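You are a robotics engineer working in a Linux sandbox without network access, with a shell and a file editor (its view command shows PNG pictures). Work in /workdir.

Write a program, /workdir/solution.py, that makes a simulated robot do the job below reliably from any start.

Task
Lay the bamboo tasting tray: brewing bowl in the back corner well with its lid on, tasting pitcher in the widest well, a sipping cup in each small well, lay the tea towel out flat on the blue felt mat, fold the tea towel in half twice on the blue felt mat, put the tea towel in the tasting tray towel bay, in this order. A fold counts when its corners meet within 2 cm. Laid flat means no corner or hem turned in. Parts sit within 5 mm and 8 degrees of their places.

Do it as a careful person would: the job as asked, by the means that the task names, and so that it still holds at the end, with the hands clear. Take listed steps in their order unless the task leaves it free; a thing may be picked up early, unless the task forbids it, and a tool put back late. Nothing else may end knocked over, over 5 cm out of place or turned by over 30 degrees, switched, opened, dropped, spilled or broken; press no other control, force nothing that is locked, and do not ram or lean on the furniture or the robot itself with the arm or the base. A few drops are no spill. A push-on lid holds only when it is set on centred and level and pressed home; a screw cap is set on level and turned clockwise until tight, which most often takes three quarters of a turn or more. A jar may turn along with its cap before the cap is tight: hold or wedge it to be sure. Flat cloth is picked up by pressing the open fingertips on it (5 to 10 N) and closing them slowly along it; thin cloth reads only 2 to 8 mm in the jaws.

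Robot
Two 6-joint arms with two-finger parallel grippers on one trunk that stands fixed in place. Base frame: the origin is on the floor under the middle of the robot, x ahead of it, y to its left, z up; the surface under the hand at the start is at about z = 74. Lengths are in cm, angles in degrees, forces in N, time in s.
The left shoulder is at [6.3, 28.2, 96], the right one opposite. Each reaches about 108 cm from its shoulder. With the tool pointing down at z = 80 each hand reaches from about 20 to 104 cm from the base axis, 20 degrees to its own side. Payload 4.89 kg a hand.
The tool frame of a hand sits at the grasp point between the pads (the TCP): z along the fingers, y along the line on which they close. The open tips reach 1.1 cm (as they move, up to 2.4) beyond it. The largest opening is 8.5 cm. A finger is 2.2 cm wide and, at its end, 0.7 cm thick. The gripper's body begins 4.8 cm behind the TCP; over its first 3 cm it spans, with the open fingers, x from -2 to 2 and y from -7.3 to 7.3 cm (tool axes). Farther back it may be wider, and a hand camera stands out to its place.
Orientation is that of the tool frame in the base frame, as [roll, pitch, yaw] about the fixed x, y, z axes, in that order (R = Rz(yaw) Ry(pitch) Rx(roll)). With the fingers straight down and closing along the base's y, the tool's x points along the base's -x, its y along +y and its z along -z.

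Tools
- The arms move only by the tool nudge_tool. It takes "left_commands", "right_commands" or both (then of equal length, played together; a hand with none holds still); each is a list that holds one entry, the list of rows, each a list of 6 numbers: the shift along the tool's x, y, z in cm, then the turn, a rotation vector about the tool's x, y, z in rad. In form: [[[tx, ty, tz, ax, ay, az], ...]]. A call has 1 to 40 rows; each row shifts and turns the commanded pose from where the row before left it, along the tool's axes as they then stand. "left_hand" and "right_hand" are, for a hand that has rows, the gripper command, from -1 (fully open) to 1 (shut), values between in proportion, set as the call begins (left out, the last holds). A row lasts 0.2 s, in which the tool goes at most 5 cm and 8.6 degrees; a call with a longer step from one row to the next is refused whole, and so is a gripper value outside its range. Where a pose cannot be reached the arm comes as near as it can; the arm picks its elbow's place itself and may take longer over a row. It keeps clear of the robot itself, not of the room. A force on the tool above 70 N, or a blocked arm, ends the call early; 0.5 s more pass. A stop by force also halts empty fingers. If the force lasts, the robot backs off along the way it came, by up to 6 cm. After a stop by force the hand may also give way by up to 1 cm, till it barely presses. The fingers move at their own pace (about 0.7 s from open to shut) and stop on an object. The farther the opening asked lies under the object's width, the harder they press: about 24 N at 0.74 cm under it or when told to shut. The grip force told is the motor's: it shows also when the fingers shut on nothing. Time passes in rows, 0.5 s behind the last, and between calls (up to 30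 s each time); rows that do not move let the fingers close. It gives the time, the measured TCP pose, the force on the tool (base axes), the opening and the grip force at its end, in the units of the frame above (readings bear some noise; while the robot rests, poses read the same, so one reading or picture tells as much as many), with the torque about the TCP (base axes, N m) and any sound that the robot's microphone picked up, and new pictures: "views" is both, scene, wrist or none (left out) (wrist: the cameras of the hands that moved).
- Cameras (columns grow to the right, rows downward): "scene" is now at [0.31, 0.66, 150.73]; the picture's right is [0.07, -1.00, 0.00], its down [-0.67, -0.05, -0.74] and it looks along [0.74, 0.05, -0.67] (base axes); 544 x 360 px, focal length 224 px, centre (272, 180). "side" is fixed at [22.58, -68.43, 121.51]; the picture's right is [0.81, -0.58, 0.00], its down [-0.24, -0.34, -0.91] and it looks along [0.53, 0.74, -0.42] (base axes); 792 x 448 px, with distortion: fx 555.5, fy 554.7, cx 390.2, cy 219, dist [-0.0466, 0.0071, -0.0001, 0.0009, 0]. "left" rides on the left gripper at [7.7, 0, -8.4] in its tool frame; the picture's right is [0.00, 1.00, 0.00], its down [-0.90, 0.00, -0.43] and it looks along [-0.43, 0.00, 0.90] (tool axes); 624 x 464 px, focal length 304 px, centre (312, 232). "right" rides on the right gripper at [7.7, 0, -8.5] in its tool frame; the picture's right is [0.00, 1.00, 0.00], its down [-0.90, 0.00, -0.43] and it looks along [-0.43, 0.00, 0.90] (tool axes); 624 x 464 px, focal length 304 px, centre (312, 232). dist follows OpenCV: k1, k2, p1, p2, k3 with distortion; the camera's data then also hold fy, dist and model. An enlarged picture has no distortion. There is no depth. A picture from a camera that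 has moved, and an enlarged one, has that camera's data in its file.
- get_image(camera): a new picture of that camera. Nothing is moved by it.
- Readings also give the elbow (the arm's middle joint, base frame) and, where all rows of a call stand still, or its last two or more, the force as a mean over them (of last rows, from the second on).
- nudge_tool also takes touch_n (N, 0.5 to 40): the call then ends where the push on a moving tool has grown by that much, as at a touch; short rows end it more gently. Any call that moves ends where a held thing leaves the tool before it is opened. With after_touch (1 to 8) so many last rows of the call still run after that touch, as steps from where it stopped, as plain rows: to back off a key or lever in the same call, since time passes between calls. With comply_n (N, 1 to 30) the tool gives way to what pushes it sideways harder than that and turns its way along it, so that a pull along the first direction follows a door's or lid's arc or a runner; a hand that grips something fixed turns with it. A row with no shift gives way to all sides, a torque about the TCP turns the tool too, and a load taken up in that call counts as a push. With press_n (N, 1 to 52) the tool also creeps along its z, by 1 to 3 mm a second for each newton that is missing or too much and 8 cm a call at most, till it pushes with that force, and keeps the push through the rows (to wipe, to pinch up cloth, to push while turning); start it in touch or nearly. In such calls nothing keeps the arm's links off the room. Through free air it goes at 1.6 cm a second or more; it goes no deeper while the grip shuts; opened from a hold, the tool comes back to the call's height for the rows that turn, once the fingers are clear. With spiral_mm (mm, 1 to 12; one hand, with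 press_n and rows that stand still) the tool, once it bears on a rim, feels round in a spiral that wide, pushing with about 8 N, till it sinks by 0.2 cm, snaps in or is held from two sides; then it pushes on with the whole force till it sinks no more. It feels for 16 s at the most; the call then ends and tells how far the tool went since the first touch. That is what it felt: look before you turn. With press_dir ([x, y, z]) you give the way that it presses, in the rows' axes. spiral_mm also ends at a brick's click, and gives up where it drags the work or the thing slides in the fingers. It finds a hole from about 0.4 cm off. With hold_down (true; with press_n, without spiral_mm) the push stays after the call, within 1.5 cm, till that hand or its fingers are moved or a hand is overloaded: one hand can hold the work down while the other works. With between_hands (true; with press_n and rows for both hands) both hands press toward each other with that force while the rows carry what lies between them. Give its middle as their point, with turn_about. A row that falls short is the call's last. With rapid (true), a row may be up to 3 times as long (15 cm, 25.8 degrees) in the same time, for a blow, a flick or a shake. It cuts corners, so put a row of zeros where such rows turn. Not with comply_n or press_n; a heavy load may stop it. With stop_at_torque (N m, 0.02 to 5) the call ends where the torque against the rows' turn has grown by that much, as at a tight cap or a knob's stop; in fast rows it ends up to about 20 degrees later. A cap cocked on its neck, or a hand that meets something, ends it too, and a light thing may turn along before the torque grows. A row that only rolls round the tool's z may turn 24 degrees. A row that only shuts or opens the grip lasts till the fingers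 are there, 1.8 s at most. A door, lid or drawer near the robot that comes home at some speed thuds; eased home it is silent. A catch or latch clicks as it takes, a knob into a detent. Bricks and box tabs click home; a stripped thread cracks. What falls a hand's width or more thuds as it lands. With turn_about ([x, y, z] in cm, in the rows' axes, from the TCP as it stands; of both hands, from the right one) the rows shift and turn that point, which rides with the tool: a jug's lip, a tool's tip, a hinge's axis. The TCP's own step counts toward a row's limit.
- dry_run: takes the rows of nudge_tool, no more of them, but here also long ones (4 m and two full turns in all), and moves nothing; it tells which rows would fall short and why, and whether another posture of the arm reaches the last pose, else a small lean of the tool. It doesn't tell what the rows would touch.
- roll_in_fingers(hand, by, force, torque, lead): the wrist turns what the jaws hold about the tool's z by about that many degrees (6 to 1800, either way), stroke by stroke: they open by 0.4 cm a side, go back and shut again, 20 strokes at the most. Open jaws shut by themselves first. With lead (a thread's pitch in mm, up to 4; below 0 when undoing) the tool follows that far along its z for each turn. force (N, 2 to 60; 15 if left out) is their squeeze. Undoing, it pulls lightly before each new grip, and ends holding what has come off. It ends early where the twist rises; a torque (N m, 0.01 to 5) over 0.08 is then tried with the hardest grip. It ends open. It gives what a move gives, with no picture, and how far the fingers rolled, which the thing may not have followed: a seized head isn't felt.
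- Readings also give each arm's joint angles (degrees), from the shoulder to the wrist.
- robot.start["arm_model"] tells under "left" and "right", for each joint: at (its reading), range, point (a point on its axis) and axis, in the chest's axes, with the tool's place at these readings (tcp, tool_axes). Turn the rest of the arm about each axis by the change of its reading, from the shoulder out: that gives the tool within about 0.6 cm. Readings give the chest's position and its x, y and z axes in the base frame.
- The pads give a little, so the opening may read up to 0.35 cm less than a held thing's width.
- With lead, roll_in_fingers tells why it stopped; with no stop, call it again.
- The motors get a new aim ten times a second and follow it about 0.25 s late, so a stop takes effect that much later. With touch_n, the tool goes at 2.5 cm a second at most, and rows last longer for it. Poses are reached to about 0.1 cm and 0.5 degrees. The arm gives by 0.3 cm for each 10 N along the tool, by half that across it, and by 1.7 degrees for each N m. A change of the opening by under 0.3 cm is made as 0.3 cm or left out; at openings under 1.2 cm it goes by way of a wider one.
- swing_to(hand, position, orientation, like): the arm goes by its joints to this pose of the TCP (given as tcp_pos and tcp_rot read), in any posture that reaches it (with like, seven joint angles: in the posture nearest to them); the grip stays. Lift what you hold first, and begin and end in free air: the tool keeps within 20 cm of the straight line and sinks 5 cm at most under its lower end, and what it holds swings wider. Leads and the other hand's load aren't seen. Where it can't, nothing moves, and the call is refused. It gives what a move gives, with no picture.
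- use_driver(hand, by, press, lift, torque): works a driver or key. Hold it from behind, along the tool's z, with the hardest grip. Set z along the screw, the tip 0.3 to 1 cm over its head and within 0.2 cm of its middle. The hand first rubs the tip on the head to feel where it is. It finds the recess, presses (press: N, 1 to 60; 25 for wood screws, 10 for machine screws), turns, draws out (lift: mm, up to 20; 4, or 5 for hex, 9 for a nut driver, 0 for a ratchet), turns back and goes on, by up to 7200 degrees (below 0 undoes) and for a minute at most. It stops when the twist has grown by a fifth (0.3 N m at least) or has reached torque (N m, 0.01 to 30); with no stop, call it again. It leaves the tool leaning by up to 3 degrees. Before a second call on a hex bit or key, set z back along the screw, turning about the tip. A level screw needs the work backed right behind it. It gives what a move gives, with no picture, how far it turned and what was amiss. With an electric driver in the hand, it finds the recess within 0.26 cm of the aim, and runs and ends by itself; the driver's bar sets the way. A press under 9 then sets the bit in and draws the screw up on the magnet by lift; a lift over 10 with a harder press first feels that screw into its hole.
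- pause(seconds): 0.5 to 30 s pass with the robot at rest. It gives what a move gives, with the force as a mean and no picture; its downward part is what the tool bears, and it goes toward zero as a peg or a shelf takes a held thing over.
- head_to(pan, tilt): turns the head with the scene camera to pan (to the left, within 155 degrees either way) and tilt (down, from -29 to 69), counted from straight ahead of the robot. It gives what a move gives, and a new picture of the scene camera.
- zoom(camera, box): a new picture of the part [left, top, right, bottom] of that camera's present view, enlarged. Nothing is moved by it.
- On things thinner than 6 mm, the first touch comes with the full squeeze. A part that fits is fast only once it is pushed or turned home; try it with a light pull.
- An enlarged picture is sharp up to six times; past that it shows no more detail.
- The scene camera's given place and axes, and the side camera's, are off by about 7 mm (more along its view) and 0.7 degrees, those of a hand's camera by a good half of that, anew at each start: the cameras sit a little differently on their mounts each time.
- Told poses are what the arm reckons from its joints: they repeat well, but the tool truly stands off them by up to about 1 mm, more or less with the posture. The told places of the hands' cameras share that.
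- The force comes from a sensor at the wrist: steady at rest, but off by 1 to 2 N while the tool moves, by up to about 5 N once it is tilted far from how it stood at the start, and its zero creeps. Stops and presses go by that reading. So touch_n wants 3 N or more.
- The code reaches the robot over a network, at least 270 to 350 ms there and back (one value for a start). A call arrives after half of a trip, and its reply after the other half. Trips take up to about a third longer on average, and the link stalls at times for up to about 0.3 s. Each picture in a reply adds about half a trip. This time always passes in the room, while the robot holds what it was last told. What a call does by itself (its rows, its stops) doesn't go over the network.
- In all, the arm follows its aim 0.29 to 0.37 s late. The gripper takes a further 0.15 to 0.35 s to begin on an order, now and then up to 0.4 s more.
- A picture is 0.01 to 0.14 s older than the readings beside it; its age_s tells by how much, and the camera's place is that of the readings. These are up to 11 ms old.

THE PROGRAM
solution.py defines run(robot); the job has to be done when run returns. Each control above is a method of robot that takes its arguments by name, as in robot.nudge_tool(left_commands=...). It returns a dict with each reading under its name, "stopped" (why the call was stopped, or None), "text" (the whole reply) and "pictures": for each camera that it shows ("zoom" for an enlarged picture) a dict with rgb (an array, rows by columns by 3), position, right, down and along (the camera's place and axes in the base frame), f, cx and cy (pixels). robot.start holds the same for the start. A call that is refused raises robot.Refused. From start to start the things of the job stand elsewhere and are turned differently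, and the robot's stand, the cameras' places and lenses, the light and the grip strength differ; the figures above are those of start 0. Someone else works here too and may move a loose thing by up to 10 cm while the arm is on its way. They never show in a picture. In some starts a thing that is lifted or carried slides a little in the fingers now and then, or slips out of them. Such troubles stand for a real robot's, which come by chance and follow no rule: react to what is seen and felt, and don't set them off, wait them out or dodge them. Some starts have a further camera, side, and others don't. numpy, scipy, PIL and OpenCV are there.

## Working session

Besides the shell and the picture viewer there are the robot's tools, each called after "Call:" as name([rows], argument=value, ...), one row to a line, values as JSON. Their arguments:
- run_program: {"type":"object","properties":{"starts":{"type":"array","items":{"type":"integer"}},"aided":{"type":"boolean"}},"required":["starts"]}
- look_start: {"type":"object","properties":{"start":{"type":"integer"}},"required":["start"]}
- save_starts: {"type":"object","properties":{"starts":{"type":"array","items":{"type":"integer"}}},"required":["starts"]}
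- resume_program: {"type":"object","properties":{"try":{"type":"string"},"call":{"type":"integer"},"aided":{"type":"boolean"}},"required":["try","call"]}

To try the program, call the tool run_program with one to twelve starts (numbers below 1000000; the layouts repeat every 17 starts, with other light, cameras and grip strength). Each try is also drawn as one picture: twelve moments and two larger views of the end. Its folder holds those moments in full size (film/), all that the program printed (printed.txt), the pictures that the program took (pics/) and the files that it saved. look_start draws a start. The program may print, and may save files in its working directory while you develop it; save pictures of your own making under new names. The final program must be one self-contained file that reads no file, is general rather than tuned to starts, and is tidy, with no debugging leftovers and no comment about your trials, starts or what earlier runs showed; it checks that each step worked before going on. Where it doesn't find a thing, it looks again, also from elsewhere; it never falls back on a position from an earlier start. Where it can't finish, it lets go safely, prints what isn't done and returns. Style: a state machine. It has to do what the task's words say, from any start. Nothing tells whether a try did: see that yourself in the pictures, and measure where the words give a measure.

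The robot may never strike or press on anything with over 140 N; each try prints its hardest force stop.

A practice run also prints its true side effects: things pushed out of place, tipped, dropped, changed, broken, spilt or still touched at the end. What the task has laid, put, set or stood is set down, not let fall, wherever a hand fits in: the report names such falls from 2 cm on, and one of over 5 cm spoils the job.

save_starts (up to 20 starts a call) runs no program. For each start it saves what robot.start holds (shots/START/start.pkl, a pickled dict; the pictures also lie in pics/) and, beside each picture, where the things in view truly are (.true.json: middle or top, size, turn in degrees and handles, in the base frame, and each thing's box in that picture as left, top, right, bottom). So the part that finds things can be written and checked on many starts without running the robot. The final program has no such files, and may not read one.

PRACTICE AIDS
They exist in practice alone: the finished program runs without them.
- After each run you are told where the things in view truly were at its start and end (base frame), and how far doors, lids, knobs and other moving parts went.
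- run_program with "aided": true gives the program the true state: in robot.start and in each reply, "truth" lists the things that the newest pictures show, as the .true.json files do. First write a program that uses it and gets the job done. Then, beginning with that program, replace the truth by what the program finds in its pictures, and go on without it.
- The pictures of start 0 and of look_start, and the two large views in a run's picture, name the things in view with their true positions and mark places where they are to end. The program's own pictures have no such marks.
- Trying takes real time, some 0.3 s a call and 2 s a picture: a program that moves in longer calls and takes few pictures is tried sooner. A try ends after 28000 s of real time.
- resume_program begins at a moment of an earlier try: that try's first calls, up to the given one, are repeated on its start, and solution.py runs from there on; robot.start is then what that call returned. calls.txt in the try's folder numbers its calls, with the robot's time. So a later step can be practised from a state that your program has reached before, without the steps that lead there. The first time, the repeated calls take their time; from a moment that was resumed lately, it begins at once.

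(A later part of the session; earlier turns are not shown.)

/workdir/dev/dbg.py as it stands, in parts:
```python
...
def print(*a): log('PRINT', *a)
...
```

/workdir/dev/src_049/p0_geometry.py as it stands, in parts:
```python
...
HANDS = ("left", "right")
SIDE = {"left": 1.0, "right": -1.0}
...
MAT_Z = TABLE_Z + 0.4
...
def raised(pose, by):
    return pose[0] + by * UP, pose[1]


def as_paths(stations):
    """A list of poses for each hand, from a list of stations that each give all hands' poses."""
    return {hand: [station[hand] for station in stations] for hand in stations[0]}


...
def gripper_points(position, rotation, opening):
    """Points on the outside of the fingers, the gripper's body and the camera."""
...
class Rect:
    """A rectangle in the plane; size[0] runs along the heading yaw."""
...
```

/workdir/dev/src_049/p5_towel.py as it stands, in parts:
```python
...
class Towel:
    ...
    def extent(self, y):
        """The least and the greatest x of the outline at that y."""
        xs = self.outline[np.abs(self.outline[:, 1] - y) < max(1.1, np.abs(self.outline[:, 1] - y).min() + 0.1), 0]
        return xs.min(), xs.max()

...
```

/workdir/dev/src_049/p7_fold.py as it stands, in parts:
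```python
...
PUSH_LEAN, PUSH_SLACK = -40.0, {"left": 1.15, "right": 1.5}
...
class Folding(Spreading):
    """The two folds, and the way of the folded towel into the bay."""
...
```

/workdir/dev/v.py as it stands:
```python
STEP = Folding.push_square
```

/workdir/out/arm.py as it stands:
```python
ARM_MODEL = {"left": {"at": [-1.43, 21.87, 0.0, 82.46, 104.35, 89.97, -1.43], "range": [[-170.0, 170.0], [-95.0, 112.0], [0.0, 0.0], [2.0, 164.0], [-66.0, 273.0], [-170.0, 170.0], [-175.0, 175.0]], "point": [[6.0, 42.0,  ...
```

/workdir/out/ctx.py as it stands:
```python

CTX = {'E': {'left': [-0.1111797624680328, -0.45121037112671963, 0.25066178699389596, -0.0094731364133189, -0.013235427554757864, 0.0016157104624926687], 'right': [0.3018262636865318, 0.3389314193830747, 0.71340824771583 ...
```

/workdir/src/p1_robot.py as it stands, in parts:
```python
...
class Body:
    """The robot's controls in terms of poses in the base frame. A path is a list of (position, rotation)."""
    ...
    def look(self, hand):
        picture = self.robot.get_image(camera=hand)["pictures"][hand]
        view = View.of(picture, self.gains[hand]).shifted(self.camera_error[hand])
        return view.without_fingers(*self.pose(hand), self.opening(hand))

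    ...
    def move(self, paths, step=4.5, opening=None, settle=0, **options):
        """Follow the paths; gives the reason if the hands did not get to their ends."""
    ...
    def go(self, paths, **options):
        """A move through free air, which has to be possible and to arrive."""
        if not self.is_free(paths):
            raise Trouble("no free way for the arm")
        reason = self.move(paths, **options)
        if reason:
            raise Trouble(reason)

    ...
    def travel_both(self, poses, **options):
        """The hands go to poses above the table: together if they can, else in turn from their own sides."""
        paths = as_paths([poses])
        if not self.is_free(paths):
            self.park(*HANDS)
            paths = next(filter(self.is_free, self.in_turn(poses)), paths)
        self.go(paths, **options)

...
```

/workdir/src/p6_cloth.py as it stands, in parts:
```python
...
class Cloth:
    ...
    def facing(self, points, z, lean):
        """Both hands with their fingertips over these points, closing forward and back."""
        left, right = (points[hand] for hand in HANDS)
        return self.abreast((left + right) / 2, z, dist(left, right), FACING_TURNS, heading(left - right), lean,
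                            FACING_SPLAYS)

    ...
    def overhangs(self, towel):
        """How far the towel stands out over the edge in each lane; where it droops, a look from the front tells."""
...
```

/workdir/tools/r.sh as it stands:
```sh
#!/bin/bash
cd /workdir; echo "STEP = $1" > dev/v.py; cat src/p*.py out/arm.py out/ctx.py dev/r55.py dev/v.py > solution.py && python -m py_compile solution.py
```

```bash
cd /workdir && cat src/p8_job.py
```

```text
# ---------------------------------------------------------------- the job

STEPS = ("lay the tea things in the tray", "lay the towel out flat on the mat", "fold the towel in half",
         "fold it in half again", "put it in the bay")
CRUMPLED, SPREAD, FOLDED_ONCE, FOLDED_TWICE, STOWED = range(5)
MOST_VISITS = {"find_mat": 6, "calibrate_cameras": 3, "measure_table": 3, "inspect_tray": 30, "take_thing": 24,
               "carry_thing": 20, "set_thing_down": 20, "inspect_towel": 70}
# So often a thing is set down for neatness' sake, and a step with the towel is tried before it is spread anew.
MOST_TRIES = 3
MOST_TROUBLES_IN_A_ROW = 6
# A thing that has just been set down is set again if it is farther off its well's middle, or its spout more turned.
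NEAT_OFFSETS, NEAT_TURN = {BOWL: 0.22, LID: 0.38, PITCHER: 0.3, CUP: 0.3}, 4.5


class Job:
    """A state machine: each state is a method that does one step, checks it and gives the next state."""

    def __init__(self, robot):
        self.robot = robot
        self.body = Body(robot)
        self.mat = self.table = self.cloth = None
        self.mat_views = []
        self.visits, self.tries = Counter(), Counter()
        self.fallback = self.find_mat
        self.tray_laid, self.stage = False, CRUMPLED
        self.bowl_offset, self.placings = np.zeros(2), []
        self.thing = self.grip = self.turn_by = self.target = None
        self.towel = self.towel_place = self.flat_size = self.lengths = self.overhangs = self.wanted = None
        self.area_at_lift = 0.0

    def run(self):
        state, troubles = self.find_mat, 0
        while (state is not None and troubles < MOST_TROUBLES_IN_A_ROW
               and self.visits[state.__name__] < MOST_VISITS.get(state.__name__, 12)):
            self.visits[state.__name__] += 1
            self.tries[state.__name__] += 1
            try:
                state, troubles = state(), 0
            except (Trouble, ValueError, self.robot.Refused) as trouble:
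                print(f"{state.__name__}: {trouble}")
                self.let_go()
                state, troubles = self.find_towel if isinstance(trouble, Lost) else self.fallback, troubles + 1
        self.let_go()
        left_over = STEPS[:1] * (not self.tray_laid) + STEPS[1 + self.stage:]
        print("Not done: " + "; ".join(left_over) if left_over else "Done.")

    def let_go(self):
        """Set down whatever the hands hold, open them and lift them clear."""
        body = self.body
        if self.fallback == self.inspect_towel:
            self.cloth.put_down()
        for hand in HANDS:
            if body.squeeze(hand) > 2 and body.opening(hand) > 1.2:
                body.shift([hand], (TABLE_Z + 2 - body.position(hand)[2]) * UP, step=0.3, touch_n=4)
                body.hold([hand], opening=min(body.opening(hand) + 1.8, MAX_OPENING))
            if body.position(hand)[2] < TABLE_Z + 14:
                body.shift([hand], (TABLE_Z + 15 - body.position(hand)[2]) * UP)
            if body.opening(hand) < MAX_OPENING - 0.3:
                body.hold([hand], opening=MAX_OPENING)

    def look_around(self, attempt):
        """A picture from the head, which turns elsewhere with each attempt."""
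        return self.body.overview(pan=(-30, 0, 30)[attempt % 3])

    # ---- finding the work place

    def find_mat(self):
        """Find the mat with the head's camera, turning the head if it isn't in the picture."""
        view = self.look_around(self.visits["find_mat"])
        view = replace(view, clear=(view.hsv[..., 0] > 211).astype(np.float32) + (view.hsv[..., 0] < 190))
        self.mat = rough_place([view], BLUE, MAT_Z, Rect(np.array([82.0, 0.0]), 0.0, np.array([70.0, 150.0])), 6.0)
        if self.mat is None:
            return self.find_mat
        return self.calibrate_cameras

    def calibrate_cameras(self):
        """Each hand looks at the mat from several sides, which shows how its camera is really mounted."""
        body = self.body
        for hand, other in (("right", "left"), ("left", "right")):
            body.park(other)
            body.camera_error[hand], views = np.zeros(6), []
            for x, y, z, yaw, lean in ((-4, 3, 29, 80, 0), (-11, 8, 26, 0, 0), (0, 0, 14, 0, 0),
                                       (-1, 3, 16, -90, -15), (-4, 3, 29, -90, 0)):
                place = lifted(self.mat.centre + (x, y * SIDE[hand]), TABLE_Z + z)
                body.travel(hand, (place, tool_down(yaw * SIDE[hand], lean)), opening=MAX_OPENING, settle=1)
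                views.append(body.look(hand))
            result = calibrate(views, self.mat.centre)
            if result is None:
                raise Trouble("the mat's outline is not clear")
            body.camera_error[hand], self.mat = result
            self.mat_views += [view.shifted(body.camera_error[hand]) for view in views]
        return self.measure_table

    def look_down(self, places):
        """The left hand's pictures from over these places, which count from the middle of the mat."""
        body, views = self.body, []
        for place in sorted(places, key=lambda place: place[1], reverse=body.position("left")[1] > 22):
            body.travel("left", (lifted(self.mat.centre + place, TABLE_Z + 23), tool_down(-110, -25)),
                        opening=MAX_OPENING, settle=1)
            views.append(body.look("left"))
        return views

    def measure_table(self):
        """Find the table's front edge, over which the towel is to stand out, and the edges by the walls."""
        body, mat = self.body, self.mat
        self.fallback = self.measure_table
        views = self.mat_views + self.look_down(np.array([(-1, 16), (13, 41)]) - 4 * self.visits["measure_table"])
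        front, back, left = (table_edge(views, mat.centre + start, np.array(way)) for start, way in (
            ((-mat.size[0] / 2 - 1, 0), (-1, 0)), ((mat.size[0] / 2 + 1, 0), (1, 0)), ((15, 42), (0, 1))))
        body.walls = np.array([back, left]) + WALL_GAP
        self.table, self.cloth = Table(body, mat), Folding(body, mat, front)
        return self.inspect_tray

    # ---- the tea things

    def survey(self):
        """Look over the table's left part, and from further places if something is missing."""
        table, views = self.table, []
        area = Rect(self.mat.centre + (5, 25), 0.0, np.array([58.0, 80.0]))
        for places in (((-1, 8), (5, 24), (9, 41), (-5, 41)), ((-12, -5), (-8, 20), (10, 30), (-8, 48))):
            views += self.look_down(places)
            tray = find_tray(views, area, table.tray)
            if tray is None:
                continue
            table.tray = tray
            table.things = find_things(views, area, table.tray, self.mat)
            lid = self.seated(LID, lifted(table.tray.at(*WELLS[0][1]), WELL_Z + LID_SEAT), 1.5)
            if lid is not None:
                table.things = [thing for thing in table.things if thing.kind is not BOWL]
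                table.things.append(Thing(BOWL, lifted(table.tray.at(*WELLS[0][1] + self.bowl_offset), WELL_Z)))
            if len(table.things) + (self.grip is not None) >= sum(kind.count for kind in KINDS):
                break
        if tray is None:
            raise Trouble("the tray is not to be seen")
        return views

    def seated(self, kind, goal, within=0.35):
        return next((thing for thing in self.table.things if thing.kind is kind
                     and dist(thing.foot[:2], goal[:2]) < within and abs(thing.foot[2] - goal[2]) < 0.5), None)

    def goal(self, kind, well):
        if kind is LID:
            return lifted(self.table.tray.at(*well + self.bowl_offset), WELL_Z + LID_SEAT)
        return lifted(self.table.tray.at(*well), WELL_Z)

    def is_askew(self, thing, well, views):
        """Whether a thing is the last one set down and is worth setting again, to be well within the limits."""
        tray, placing = self.table.tray, (thing.kind, well)
        if self.placings[-1:] != [placing] or self.placings.count(placing) >= MOST_TRIES:
            return False
        return (dist(tray.local(thing.foot), well) > NEAT_OFFSETS[thing.kind]
                or thing.kind is PITCHER and abs(wrap(tray.yaw - spout_heading(views, thing))) > NEAT_TURN)

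    def inspect_tray(self):
        """See which things sit in their places, and choose the next one."""
        self.grip, self.tray_laid, self.fallback = None, False, self.inspect_tray
        self.body.park("right")
        views, table, done = self.survey(), self.table, []
        for kind, well, _ in (WELLS[0], (LID, *WELLS[0][1:]), *WELLS[1:]):
            goal = self.goal(kind, well)
            thing = self.seated(kind, goal)
            if thing is None or self.is_askew(thing, well, views):
                break
            done.append(thing)
            if kind is BOWL:
                self.bowl_offset = table.tray.local(thing.foot) - well
        else:
            self.tray_laid, self.placings = True, []
            return self.withdraw if self.stage == STOWED else self.find_towel
        spare = [thing for thing in table.things if thing.kind is kind and not any(thing is d for d in done)]
        if not spare:
            raise Trouble(f"the {kind.name} is not to be seen")
        self.placings.append((kind, well))
        self.thing, self.target = min(spare, key=lambda thing: dist(thing.foot, goal)), goal
        self.turn_by = wrap(table.tray.yaw - spout_heading(views, self.thing)) if kind is PITCHER else None
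        return self.take_thing

    def ignored(self):
        """The things that the held one may come close to."""
        return [self.thing] + [thing for thing in self.table.things if thing.kind is BOWL and self.thing.kind is LID
                               and thing.foot[2] > TABLE_Z + 1]

    def take_thing(self):
        """Come down on the thing, looking again on the way, and grip it."""
        body, table, thing = self.body, self.table, self.thing
        kind = thing.kind
        grip = table.plan_grip(thing, self.target, self.ignored(), self.turn_by)
        if grip is None:
            self.target, self.turn_by = table.free_spot(thing), None
            grip = table.plan_grip(thing, self.target, self.ignored(), None)
        if grip is None:
            raise Trouble(f"no way to take the {kind.name}")
        body.travel("left", raised(grip.pose(thing.foot), HOVER), opening=MAX_OPENING, settle=1)
        for height in (kind.bite + 1.5, 0.0):
            view = body.look("left")
            seen = locate([view], kind, thing.foot, 1.0)
            if seen.score < LEAST_SCORE or dist(seen.foot, thing.foot) > 0.7 or self.neighbour_moved(view):
                self.let_go()
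                return self.inspect_tray
            thing.foot = seen.foot
            if height:
                body.go({"left": [raised(grip.pose(thing.foot), height)]}, step=2.5, opening=grip.opening, settle=1)
        if body.move({"left": [grip.pose(thing.foot)]}, step=0.3, touch_n=5):
            if body.position("left")[2] > grip.pose(thing.foot)[0][2] + 0.4:
                raise Trouble(f"the fingers met something beside the {kind.name}")
            body.shift(["left"], 0.12 * UP)
        body.hold(["left"], opening=max(kind.grip_width - 1.2, 0.0))
        if abs(body.opening("left") - kind.grip_width) > 0.55 or body.squeeze("left") < 5:
            body.hold(["left"], opening=grip.opening)
            raise Trouble(f"the {kind.name} is not in the fingers")
        self.grip = grip
        return self.carry_thing

    def neighbour_moved(self, view):
        """Whether a thing that this picture should show is gone from its place."""
        for thing in self.table.things:
            if (thing is not self.thing and thing.foot[2] < TABLE_Z + 1 and dist(thing.foot, self.thing.foot) < 18
                    and view.sample(view.clear, thing.rim[None]).min() > 0.9
                    and locate([view], thing.kind, thing.foot, 0.8).score < 0.7 * LEAST_SCORE):
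                return True
        return False

    def carry_thing(self):
        """Lift the thing and carry it low to its place; it goes back if it slides or the tray has moved."""
        body, table, grip, thing = self.body, self.table, self.grip, self.thing
        foot = body.position("left") - grip.pose(np.zeros(3))[0]
        cost, release = table.best_release(grip, self.target, self.ignored(), self.turn_by)
        if cost == np.inf:
            raise Trouble(f"no room to set the {thing.kind.name} down")
        path = table.carry_path(grip, foot, release, self.target, self.ignored())
        gripped = body.look("left")
        body.go({"left": path[:1]}, step=1.2, settle=2)
        if sameness(gripped, body.look("left"), thing) < LEAST_SAMENESS:
            print(f"The {thing.kind.name} has slid in the fingers.")
            self.target = foot
            return self.set_thing_down
        body.go({"left": path[1:]}, step=2.5, settle=1)
        if body.opening("left") < thing.kind.grip_width - 0.8:
            raise Trouble(f"the {thing.kind.name} has left the fingers")
        held = Thing(thing.kind, body.position("left") - release.pose(np.zeros(3))[0])
        view = body.look("left").without(np.vstack([held.rim, lifted(held.rim, held.foot[2])]))
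        if table.tray.outside(self.target) < 0 and fit_tray([view], table.tray, 0.45)[1] < 0.2:
            print("The tray is no longer where it was.")
            body.go({"left": path[-2::-1]}, step=2.5)
            self.target = foot
        else:
            self.grip = release
        return self.set_thing_down

    def set_thing_down(self):
        """Lower the thing till it touches; if it meets the edge of its seat, feel round for the lowest spot."""
        body = self.body
        position, rotation = self.grip.pose(self.target)

        def height_at(offset, rise):
            for stop, rise in ((0.7, rise), (-1.3, 0.0)):
                z = body.position("left")[2] + rise
                body.go({"left": [raised(body.pose("left"), rise), (lifted(position[:2] + offset, z), rotation)]},
                        step=0.5)
                if body.shift(["left"], (position[2] + stop - z) * UP, step=0.13, touch_n=3.5):
                    break
            return body.position("left")[2] - position[2]

        offsets = [np.zeros(2), *(0.35 * direction(np.arange(0, 360, 60)).T)]
        heights = [height_at(offsets[0], 0.0)]
        if self.table.tray.outside(self.target) < 0:
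            while heights[-1] > max(0.27, heights[0] - 0.25) and len(heights) < len(offsets):
                heights.append(height_at(offsets[len(heights)], 0.9))
            if heights[-1] > max(0.27, heights[0] - 0.25):
                height_at(offsets[0], 0.9)
        body.hold(["left"], opening=self.grip.opening)
        body.shift(["left"], (HOVER - 2) * UP, step=2.0)
        body.hold(["left"], opening=MAX_OPENING)
        return self.inspect_tray

    # ---- the towel

    def find_towel(self):
        """With the hands out of the way, the head's camera shows roughly where the towel lies."""
        self.body.park(*HANDS)
        patch = Patch(self.mat.centre, (32.0, 60.0), 0.4)
        blot, _ = red_blot(patch, [self.look_around(self.visits["find_towel"])], CLOTH_Z, self.mat.centre)
        self.towel_place, self.fallback = patch.points[blot].mean(0), self.inspect_towel
        return self.inspect_towel

    def inspect_towel(self):
        """Look at the towel, and go on with the step that suits its shape, unless that has failed too often."""
        towel = self.towel = self.cloth.look(self.towel_place)
        looked_at, self.towel_place = self.towel_place, towel.centre
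        if not towel.whole and dist(looked_at, towel.centre) > 3:
            return self.inspect_towel
        stage, step = self.judge(towel)
        if stage not in (CRUMPLED, STOWED) and self.tries[step.__name__] >= MOST_TRIES:
            step = self.spread_towel
        if step == self.spread_towel and towel.outline[:, 0].min() < self.cloth.edge + 0.5:
            return self.draw_back
        self.stage = stage
        return step

    def judge(self, towel):
        """How far the towel has come, and the step that is due."""
        on_mat = self.mat.outside(towel.outline).max() < 1.0
        if on_mat and towel.is_flat(self.visits["spread_towel"]):
            self.flat_size = np.sort(TOWEL_SIZE)[np.argsort(towel.box.size)]
            return SPREAD, self.fold_once
        if self.stage == CRUMPLED or abs(towel.box.yaw) > 20:
            return CRUMPLED, self.spread_towel
        if on_mat:
            self.lengths = {hand: np.ptp(towel.extent(y)) for hand, y in self.cloth.lanes(towel).items()}
        strip = halved(self.flat_size, 0)[::-1]
        if towel.is_folded(strip) and (on_mat or self.stage >= FOLDED_ONCE):
            ready = self.hangs_over(np.interp(strip[0], TOWEL_SIZE, STRIP_OVERHANGS), self.fold_again)
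            return FOLDED_ONCE, self.fold_again if ready else self.slide_strip
        slack = 1.2 if self.stage >= FOLDED_TWICE else 0.0
        if towel.is_folded(halved(strip, 0), slack) and self.stage >= (FOLDED_ONCE if on_mat else FOLDED_TWICE):
            if bay_of(self.table.tray).outside(towel.outline).max() < 0.3:
                return STOWED, self.inspect_tray
            if self.table.tray.outside(towel.outline).min() > 0:
                ready = self.hangs_over(SQUARE_OVERHANG, self.stow_square)
                return FOLDED_TWICE, self.stow_square if ready else self.push_square
        return CRUMPLED, self.spread_towel

    def hangs_over(self, wanted, step):
        """Whether the towel stands out over the table's edge far enough for a step; each miss asks for more."""
        self.overhangs = self.cloth.overhangs(self.towel)
        self.wanted = wanted + 0.5 * self.tries[step.__name__]
        return min(self.overhangs.values()) > self.wanted - 1.1

    def spread_towel(self):
        """Lift the towel by a hem; by one tip if there is none, or if the last lift did not open it further."""
        towel, cloth = self.towel, self.cloth
        opened = towel.area > min(1.1 * self.area_at_lift, 0.7 * TOWEL_SIZE.prod())
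        lift = cloth.plan_lift(towel) if opened and self.tries["spread_towel"] <= MOST_TRIES else None
        self.stage = CRUMPLED
        if lift is None:
            cloth.shake_out(towel)
        else:
            cloth.spread(towel, *lift)
        self.area_at_lift = 0.0 if lift is None else towel.area
        self.tries.clear()
        self.towel_place = self.mat.centre
        return self.inspect_towel

    def draw_back(self):
        self.towel_place = self.towel.centre + (12, 0)
        self.cloth.draw_back(self.towel)
        if self.visits["draw_back"] == 1:
            self.tries.clear()
        return self.inspect_towel

    def fold_once(self):
        self.towel_place = self.mat.centre
        self.cloth.fold_flat(self.towel, self.flat_size[0])
        return self.inspect_towel

    def slide_strip(self):
        self.towel_place = np.array([self.cloth.edge + 4, self.towel.centre[1]])
        self.cloth.slide_strip(self.towel, self.overhangs, self.wanted)
        return self.inspect_towel

    def fold_again(self):
        self.cloth.fold_strip(self.towel, self.overhangs, self.lengths)
        self.towel_place = np.array([self.cloth.edge + 14, self.towel.centre[1]])
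        return self.find_bay

    def find_bay(self):
        """See where the tray stands now."""
        self.body.park("right")
        self.survey()
        return self.inspect_towel

    def push_square(self):
        self.towel_place = np.array([self.cloth.edge + 2, self.towel.centre[1]])
        self.cloth.push_square(self.towel, self.overhangs, self.wanted)
        return self.inspect_towel

    def stow_square(self):
        bay = bay_of(self.table.tray)
        self.cloth.stow(self.towel, self.overhangs, np.mean(list(self.lengths.values())), bay)
        self.towel_place = bay.centre
        return self.inspect_towel

    def withdraw(self):
        self.body.park(*HANDS)


def run(robot):
    Job(robot).run()
```

```bash
cd /workdir && grep -n "def go\|def move\|def hold\|def shift\|def travel\|def leeway\|def room\|def is_free" -A28 src/p1*.py | sed -n 1,260p; ls src; ls runs | tail -20
```

```text
43:    def leeway(self, position, rotation):
44-        """How far a pose is within the arm's reach and the wrist's range; negative if it is beyond them."""
45-        joints = self.solve(position, rotation)
46-        return min(joints["spare"] - 0.3, (171 - abs(joints["roll"])) / 10)
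47-
48-    def blendable(self, position, rotation):
49-        """A pose as place, yaw and lean, so that blends of two never wind the wrist past its stop."""
50-        *_, z, w = Rotation.from_matrix(rotation @ FINGERS_DOWN).as_quat()
51-        ahead = heading(position - self.base) + 10 * self.side
52-        yaw = ahead + wrap(np.degrees(2 * np.arctan2(z, w)) - ahead)
53-        lean = Rotation.from_matrix(turn(UP, -yaw) @ rotation @ FINGERS_DOWN).as_rotvec()
54-        return np.r_[position, np.radians(yaw), lean[:2]]
55-
56-    @staticmethod
57-    def unblended(numbers):
58-        spin = Rotation.from_rotvec(numbers[3] * UP) * Rotation.from_rotvec([*numbers[4:], 0.0])
59-        return numbers[:3], spin.as_matrix() @ FINGERS_DOWN
60-
61-    def spheres(self, position, rotation):
62-        """The forearm, the wrist, the gripper's body and the camera."""
63-        j = self.solve(position, rotation)
64-        link = unit(j["wrist"] - j["knuckle"])
65-
66-        def on_tool(*local):
67-            return position + rotation @ local
68-
69-        return np.vstack([
70-            beads(j["elbow"], j["elbow"] - 14 * j["outward"], 5.8, 3),
71-            beads(j["elbow"], j["end"], 4.2, 9),
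--
131:    def shifted(self, error):
132-        """The same picture with a mounting error (cm and rad, in the camera's axes) taken out."""
133-        return replace(self, position=self.position + self.axes @ error[:3],
134-                       axes=self.axes @ Rotation.from_rotvec(error[3:6]).as_matrix())
135-
136-    def project(self, points):
137-        local = (np.asarray(points, float) - self.position) @ self.axes
138-        return self.centre + self.focal * local[..., :2] / np.maximum(local[..., 2:], 1e-3)
139-
140-    def rays(self, pixels):
141-        return lifted((np.asarray(pixels, float) - self.centre) / self.focal, 1.0) @ self.axes.T
142-
143-    def on_plane(self, pixels, z):
144-        rays = self.rays(pixels)
145-        return (self.position + rays * (z - self.position[2]) / rays[..., 2:])[..., :2]
146-
147-    def sample(self, image, points, outside=0.0):
148-        """The values of an image of this view's size at a 2-D array of points."""
149-        uv = np.clip(self.project(points) - 0.5, -9, 9999).astype(np.float32)
150-        return cv2.remap(image, uv[..., 0], uv[..., 1], cv2.INTER_LINEAR,
151-                         borderMode=cv2.BORDER_CONSTANT, borderValue=(outside,) * 3)
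152-
153-
154-class Body:
155-    """The robot's controls in terms of poses in the base frame. A path is a list of (position, rotation)."""
156-
157-    def __init__(self, robot):
158-        self.robot = robot
159-        self.state = robot.start
--
191:    def room(self, poses):
192-        """The least clearance of the arms from the walls and from each other; far below zero if out of reach."""
193-        leeway = min(self.arm[hand].leeway(*pose) for hand, pose in poses.items())
194-        if leeway <= 0:
195-            return leeway - 9.0
196-        balls = {hand: self.arm[hand].spheres(*poses.get(hand, self.pose(hand))) for hand in HANDS}
197-        return min(gap(*balls.values()), *((self.walls - balls[hand][:, :2] - balls[hand][:, 3:]).min()
198-                                           for hand in poses))
199-
200-    def steps(self, paths, step=4.5, start=None):
201-        """The poses, row by row, that take the hands along their paths in step with each other."""
202-        now = {hand: self.arm[hand].blendable(*(start[hand] if start else self.pose(hand))) for hand in paths}
203-        steps = []
204-        for goals in zip(*paths.values()):
205-            ends = {hand: self.arm[hand].blendable(*goal) for hand, goal in zip(paths, goals)}
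206-            legs = [ends[hand] - now[hand] for hand in paths]
207-            count = max(max(np.linalg.norm(leg[:3]) / step, (abs(leg[3]) + np.linalg.norm(leg[4:])) / 0.148)
208-                        for leg in legs)
209-            for share in np.linspace(0, 1, int(count) + 2)[1:]:
210-                steps.append({hand: Arm.unblended(now[hand] + share * leg) for hand, leg in zip(paths, legs)})
211-            now = ends
212-        return steps
213-
214:    def is_free(self, paths, start=None):
215-        """Whether the paths keep clear; from a tight spot they may lead out, but no further in."""
216-        before = self.room(start or {hand: self.pose(hand) for hand in paths})
217-        for poses in self.steps(paths, start=start):
218-            room = self.room(poses)
219-            if room < min(LEAST_ROOM, before - 0.02):
220-                return False
221-            before = room
222-        return before >= LEAST_ROOM
223-
224-    def rows(self, paths, step):
225-        """Each hand's steps along its path as shifts and turns in the tool's axes."""
226-        rows = {hand: [] for hand in paths}
227-        last = {hand: self.pose(hand) for hand in paths}
228-        for poses in self.steps(paths, step):
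229-            for hand, (position, rotation) in poses.items():
230-                before, axes = last[hand]
231-                rows[hand].append([*((position - before) @ axes).tolist(),
232-                                   *Rotation.from_matrix(axes.T @ rotation).as_rotvec().tolist()])
233-            last = poses
234-        return rows
235-
236-    def allows(self, paths):
237-        """Whether the robot itself finds a short way within its joints' ranges and clear of its own body."""
238-        call = {hand + "_commands": [part[:MOST_ROWS]] for hand, part in self.rows(paths, 3.0).items()}
239-        return self.is_free(paths) and "fall short" not in self.robot.dry_run(**call)["text"]
240-
241:    def move(self, paths, step=4.5, opening=None, settle=0, **options):
242-        """Follow the paths; gives the reason if the hands did not get to their ends."""
243-        rows = {hand: part + [[0.0] * 6] * settle for hand, part in self.rows(paths, step).items()}
244-        last = {hand: path[-1] if path else self.pose(hand) for hand, path in paths.items()}
245-        for first in range(0, len(next(iter(rows.values()))), MOST_ROWS):
246-            call = {hand + "_commands": [part[first:first + MOST_ROWS]] for hand, part in rows.items()}
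247-            if opening is not None and first == 0:
248-                call.update({hand + "_hand": float(np.clip(1 - 2 * opening / MAX_OPENING, -1, 1)) for hand in rows})
249-            self.state = self.robot.nudge_tool(**call, **options)
250-            if self.state["stopped"]:
251-                return self.state["stopped"]
252-        if "press_n" not in options and any(
253-                dist(self.position(hand), position) > 1.0 or np.trace(self.rotation(hand).T @ rotation) < 2.99
254-                for hand, (position, rotation) in last.items()):
255-            return "the arm fell short"
256-        return None
257-
258:    def go(self, paths, **options):
259-        """A move through free air, which has to be possible and to arrive."""
260-        if not self.is_free(paths):
261-            raise Trouble("no free way for the arm")
262-        reason = self.move(paths, **options)
263-        if reason:
264-            raise Trouble(reason)
265-
266-    def ways(self, hand, pose):
267-        """The straight path to a pose above the table, and paths through open space."""
268-        here, base = self.pose(hand), self.arm[hand].base
269-        z = max(here[0][2], pose[0][2], TABLE_Z + 20)
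270-        ways = [[pose]]
271-        for hub in (lifted(base[:2] + 72 * unit((pose[0] - base)[:2]), z), np.array([68.0, 24.0 * SIDE[hand], z])):
272-            ways += [[(hub, here[1]), (hub, pose[1]), pose], [(hub, tool_down()), (hub, pose[1]), pose]]
273-        return ways
274-
275-    def in_turn(self, poses):
276-        """All paths on which one hand after the other goes to its pose."""
277-        for order in permutations(poses):
278-            for ways in product(*(self.ways(hand, poses[hand]) for hand in order)):
279-                stations = [{hand: self.pose(hand) for hand in poses}]
280-                for hand, pose in ((hand, pose) for hand, way in zip(order, ways) for pose in way):
281-                    stations.append({**stations[-1], hand: pose})
282-                yield as_paths(stations[1:])
283-
284:    def travel(self, hand, pose, **options):
285-        """Go to a pose above the table by the first free way."""
286-        self.go(next(filter(self.is_free, self.in_turn({hand: pose})), {hand: [pose]}), **options)
287-
288:    def travel_both(self, poses, **options):
289-        """The hands go to poses above the table: together if they can, else in turn from their own sides."""
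290-        paths = as_paths([poses])
291-        if not self.is_free(paths):
292-            self.park(*HANDS)
293-            paths = next(filter(self.is_free, self.in_turn(poses)), paths)
294-        self.go(paths, **options)
295-
296-    def park(self, *hands):
297-        """Take these hands, open, to their own sides, high above the table."""
298-        for hand in sorted(hands, key=lambda hand: -SIDE[hand] * self.position(hand)[1]):
299-            self.travel(hand, (np.array([64.0, 38.0 * SIDE[hand], TABLE_Z + 28]), tool_down()), opening=MAX_OPENING)
300-
301:    def hold(self, hands, rows=1, **options):
302-        """Rows that stand still, for working the fingers or pressing."""
303-        return self.move({hand: [] for hand in hands}, settle=rows, **options)
304-
305:    def shift(self, hands, by, **options):
306-        return self.move({hand: [(self.position(hand) + by, self.rotation(hand))] for hand in hands}, **options)
307-
308-
p0_geometry.py
p1_robot.py
p2_mat.py
p3_tray.py
p4_serve.py
p5_towel.py
p6_cloth.py
p7_fold.py
p8_job.py
051_start155
051_start156
051_start157
052_start158
052_start159
052_start160
052_start161
052_start162
052_start163
052_start164
052_start165
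052_start166
052_start167
052_start168
052_start169
053_start167
054_start167
055_start158
056_start158
057_start158
```

```bash
cd /workdir && cat > dev/r55.py <<'EOF'


def setup(robot):
    class R:
        start = dict(robot.start, pictures={}, arm_model=ARM_MODEL)
        def __getattr__(s, n): return getattr(robot, n)
    b = Body(R()); b.gains = {h: np.array(g) for h, g in CTX["G"].items()}
    b.camera_error = {h: np.array(e) for h, e in CTX["E"].items()}; b.walls = np.array([115.2, 59.7])
    m = CTX["mat"]; return b, Folding(b, Rect(np.array(m[0]), m[1], np.array(m[2])), 58.5)
def corners(robot, tag):
    for t in robot.get_image(camera="right").get("truth", []):
        if t["name"] == "tea towel":
            print(tag, t["own_corners"])
def push(c, towel, overhangs, wanted, lean=-40.0, step=0.6, apart=4.2, z=0.1, stages=1, rest=0, back=0.0, pics=False):
    ys = {hand: towel.centre[1] + apart * SIDE[hand] for hand in HANDS}
    starts = {hand: towel.extent(y)[1] + 1.5 for hand, y in ys.items()}
    ends = {hand: max(starts[hand] - PUSH_SLACK[hand] + overhangs[hand] - wanted, c.edge + 8.0) for hand in HANDS}
    def behind(xs, back, z):
        poses = c.facing({hand: np.array([xs[hand] + back, ys[hand]]) for hand in HANDS}, 0.0, lean)
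        return {hand: raised(pose, MAT_Z + z - gripper_points(*pose, 0.0)[:, 2].min()) for hand, pose in poses.items()}
    print("starts", starts, "ends", ends)
    c.body.travel_both(behind(starts, 1.6, 5.0), opening=0.0)
    c.body.go(as_paths([behind(starts, 1.6, 1.0)]), step=2.0)
    print('touch', c.body.move(as_paths([behind(starts, 1.6, z - .02)]), step=0.4, touch_n=3))
    for k in range(1, stages + 1):
        xs = {h: starts[h] + k / stages * (ends[h] - starts[h]) for h in HANDS}
        path = [behind(starts, 0.0, z)] * (k == 1) + [behind(xs, 0.0, z)] + [behind(xs, back, z)] * (back > 0 and k < stages)
        c.body.go(as_paths(path), step=step, settle=rest)
        if pics:
            corners(c.body.robot, 'k%d' % k)
    c.body.go(as_paths([behind(ends, 2.0, 0.5), behind(ends, 2.0, 7.0)]), step=1.5)
def run(robot):
    b, c = setup(robot)
    towel = c.look(np.array([72.0, -5.0])); corners(robot, "before")
    STEP(c, towel, c.overhangs(towel), 3.6)
    towel = c.look(np.array([62.0, towel.centre[1]])); corners(robot, "after")
    print(c.overhangs(towel), towel.box.size)
EOF
tools/r.sh "lambda *a: push(*a, step=0.3)"; cat tools/rp.py
```

```text
import sys,glob,cv2,numpy as np
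rows=[]
for r in sys.argv[1:]:
    fs=sorted(glob.glob(f'/workdir/runs/{r}_*/pics/*_right.png'))
    ims=[cv2.resize(cv2.imread(f),(312,232),interpolation=cv2.INTER_AREA) for f in fs[-8:][1:4]+fs[-8:][5:6]]
    rows.append(np.hstack(ims))
cv2.imwrite('/workdir/out/m.png',np.vstack(rows))
```

Call:
resume_program(try="052_start158", call=258, aided=true)

```text
start 158: the program ran to its end; ended at 543 s after 17 calls; force stops 0; side effects: none; picture: runs/058_start158/film.png
truly, at the start (base frame, cm): bamboo tasting tray middle [73.3, 36.4, 75.1], turned -94.0 degrees; brewing bowl middle [97.3, 47.7, 76.4], turned 16.0 degrees; tasting pitcher middle [94.0, 28.0, 76.4], turned 0.0 degrees; sipping cup middle [91.6, 17.1, 75.4], turned 4.0 degrees; sipping cup middle [100.4, 19.0, 75.4], turned 5.0 degrees; brewing bowl lid middle [97.5, 35.9, 75.3], turned 3.0 degrees; tea towel middle [77.4, -31.9, 75.4], its own corners [[80.0, -33.5, 74.1], [85.5, -37.3, 74.1], [72.6, -39.1, 74.1], [66.9, -22.2, 74.7]], 37% lying open; blue felt mat top [81.0, -5.5, 74.4], turned -90.0 degrees; tasting tray towel bay top [72.8, 29.6, 74.6], turned -94.0 degrees
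truly, at the end (base frame, cm): bamboo tasting tray middle [73.3, 36.4, 75.1], turned -94.0 degrees; brewing bowl middle [79.2, 49.6, 77.7], turned 31.0 degrees; tasting pitcher middle [78.7, 42.9, 77.7], turned -4.0 degrees; sipping cup middle [69.2, 50.4, 76.7], turned 4.0 degrees; sipping cup middle [68.8, 43.6, 76.7], turned 81.0 degrees; brewing bowl lid middle [79.1, 49.6, 80.8], turned 18.0 degrees; tea towel middle [61.9, -5.9, 74.3], its own corners [[55.9, -13.1, 72.6], [56.5, -13.0, 72.6], [56.7, -13.2, 72.3], [56.3, -13.2, 73.5]], 24% lying open; blue felt mat top [81.0, -5.5, 74.4], turned -90.0 degrees; tasting tray towel bay top [72.8, 29.6, 74.6], turned -94.0 degrees
before [[66.3, -11.5, 75.1], [66.8, -11.5, 74.8], [66.5, -11.6, 74.5], [67.2, -11.7, 75.2]]
starts {'left': np.float64(82.25754201190696), 'right': np.float64(81.77925357858474)} ends {'left': np.float64(69.19182032785925), 'right': np.float64(68.93807371008593)}
touch None
after [[55.9, -13.1, 72.6], [56.5, -13.0, 72.6], [56.7, -13.2, 72.3], [56.3, -13.2, 73.5]]
{'left': np.float32(4.005398), 'right': np.float32(3.6372871)} [12.98080158 14.89847469]
```

```bash
cd /workdir; tools/r.sh "lambda *a: push(*a, step=0.62, apart=4.1)"
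```

```text
(no output)
```

Call:
resume_program(try="052_start158", call=258, aided=true)

```text
start 158: the program ran to its end; ended at 536 s after 16 calls; force stops 0; side effects: none; picture: runs/059_start158/film.png
truly, at the start (base frame, cm): bamboo tasting tray middle [73.3, 36.4, 75.1], turned -94.0 degrees; brewing bowl middle [97.3, 47.7, 76.4], turned 16.0 degrees; tasting pitcher middle [94.0, 28.0, 76.4], turned 0.0 degrees; sipping cup middle [91.6, 17.1, 75.4], turned 4.0 degrees; sipping cup middle [100.4, 19.0, 75.4], turned 5.0 degrees; brewing bowl lid middle [97.5, 35.9, 75.3], turned 3.0 degrees; tea towel middle [77.4, -31.9, 75.4], its own corners [[80.0, -33.5, 74.1], [85.5, -37.3, 74.1], [72.6, -39.1, 74.1], [66.9, -22.2, 74.7]], 37% lying open; blue felt mat top [81.0, -5.5, 74.4], turned -90.0 degrees; tasting tray towel bay top [72.8, 29.6, 74.6], turned -94.0 degrees
truly, at the end (base frame, cm): bamboo tasting tray middle [73.3, 36.4, 75.1], turned -94.0 degrees; brewing bowl middle [79.2, 49.6, 77.7], turned 31.0 degrees; tasting pitcher middle [78.7, 42.9, 77.7], turned -4.0 degrees; sipping cup middle [69.2, 50.4, 76.7], turned 4.0 degrees; sipping cup middle [68.8, 43.6, 76.7], turned 81.0 degrees; brewing bowl lid middle [79.1, 49.6, 80.8], turned 18.0 degrees; tea towel middle [61.6, -5.7, 74.1], its own corners [[55.7, -12.9, 72.2], [56.3, -12.8, 72.3], [56.5, -13.0, 72.0], [56.0, -13.0, 73.1]], 24% lying open; blue felt mat top [81.0, -5.5, 74.4], turned -90.0 degrees; tasting tray towel bay top [72.8, 29.6, 74.6], turned -94.0 degrees
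before [[66.3, -11.5, 75.1], [66.8, -11.5, 74.8], [66.5, -11.6, 74.5], [67.2, -11.7, 75.2]]
starts {'left': np.float64(82.25752879507702), 'right': np.float64(81.77925357858474)} ends {'left': np.float64(69.19145855689472), 'right': np.float64(68.93807371008593)}
touch None
after [[55.7, -12.9, 72.2], [56.3, -12.8, 72.3], [56.5, -13.0, 72.0], [56.0, -13.0, 73.1]]
{'left': np.float32(4.2363725), 'right': np.float32(3.9308507)} [12.79256344 14.90924644]
```

```bash
cd /workdir; tools/r.sh "lambda *a: push(*a, step=1.1)"
```

```text
(no output)
```

Call:
resume_program(try="052_start158", call=258, aided=true)

```text
start 158: the program ran to its end; ended at 534 s after 16 calls; force stops 0; side effects: none; picture: runs/060_start158/film.png
truly, at the start (base frame, cm): bamboo tasting tray middle [73.3, 36.4, 75.1], turned -94.0 degrees; brewing bowl middle [97.3, 47.7, 76.4], turned 16.0 degrees; tasting pitcher middle [94.0, 28.0, 76.4], turned 0.0 degrees; sipping cup middle [91.6, 17.1, 75.4], turned 4.0 degrees; sipping cup middle [100.4, 19.0, 75.4], turned 5.0 degrees; brewing bowl lid middle [97.5, 35.9, 75.3], turned 3.0 degrees; tea towel middle [77.4, -31.9, 75.4], its own corners [[80.0, -33.5, 74.1], [85.5, -37.3, 74.1], [72.6, -39.1, 74.1], [66.9, -22.2, 74.7]], 37% lying open; blue felt mat top [81.0, -5.5, 74.4], turned -90.0 degrees; tasting tray towel bay top [72.8, 29.6, 74.6], turned -94.0 degrees
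truly, at the end (base frame, cm): bamboo tasting tray middle [73.3, 36.4, 75.1], turned -94.0 degrees; brewing bowl middle [79.2, 49.6, 77.7], turned 31.0 degrees; tasting pitcher middle [78.7, 42.9, 77.7], turned -4.0 degrees; sipping cup middle [69.2, 50.4, 76.7], turned 4.0 degrees; sipping cup middle [68.8, 43.6, 76.7], turned 81.0 degrees; brewing bowl lid middle [79.1, 49.6, 80.8], turned 18.0 degrees; tea towel middle [62.0, -5.7, 74.3], its own corners [[55.9, -12.8, 72.6], [56.5, -12.7, 72.6], [56.7, -12.9, 72.2], [56.3, -12.9, 73.5]], 24% lying open; blue felt mat top [81.0, -5.5, 74.4], turned -90.0 degrees; tasting tray towel bay top [72.8, 29.6, 74.6], turned -94.0 degrees
before [[66.3, -11.5, 75.1], [66.8, -11.5, 74.8], [66.5, -11.6, 74.5], [67.2, -11.7, 75.2]]
starts {'left': np.float64(82.26237926143845), 'right': np.float64(81.77900691999056)} ends {'left': np.float64(69.17738050643979), 'right': np.float64(68.89823355566232)}
touch None
after [[55.9, -12.8, 72.6], [56.5, -12.7, 72.6], [56.7, -12.9, 72.2], [56.3, -12.9, 73.5]]
{'left': np.float32(3.9755685), 'right': np.float32(3.58125)} [12.93092632 14.90652275]
```

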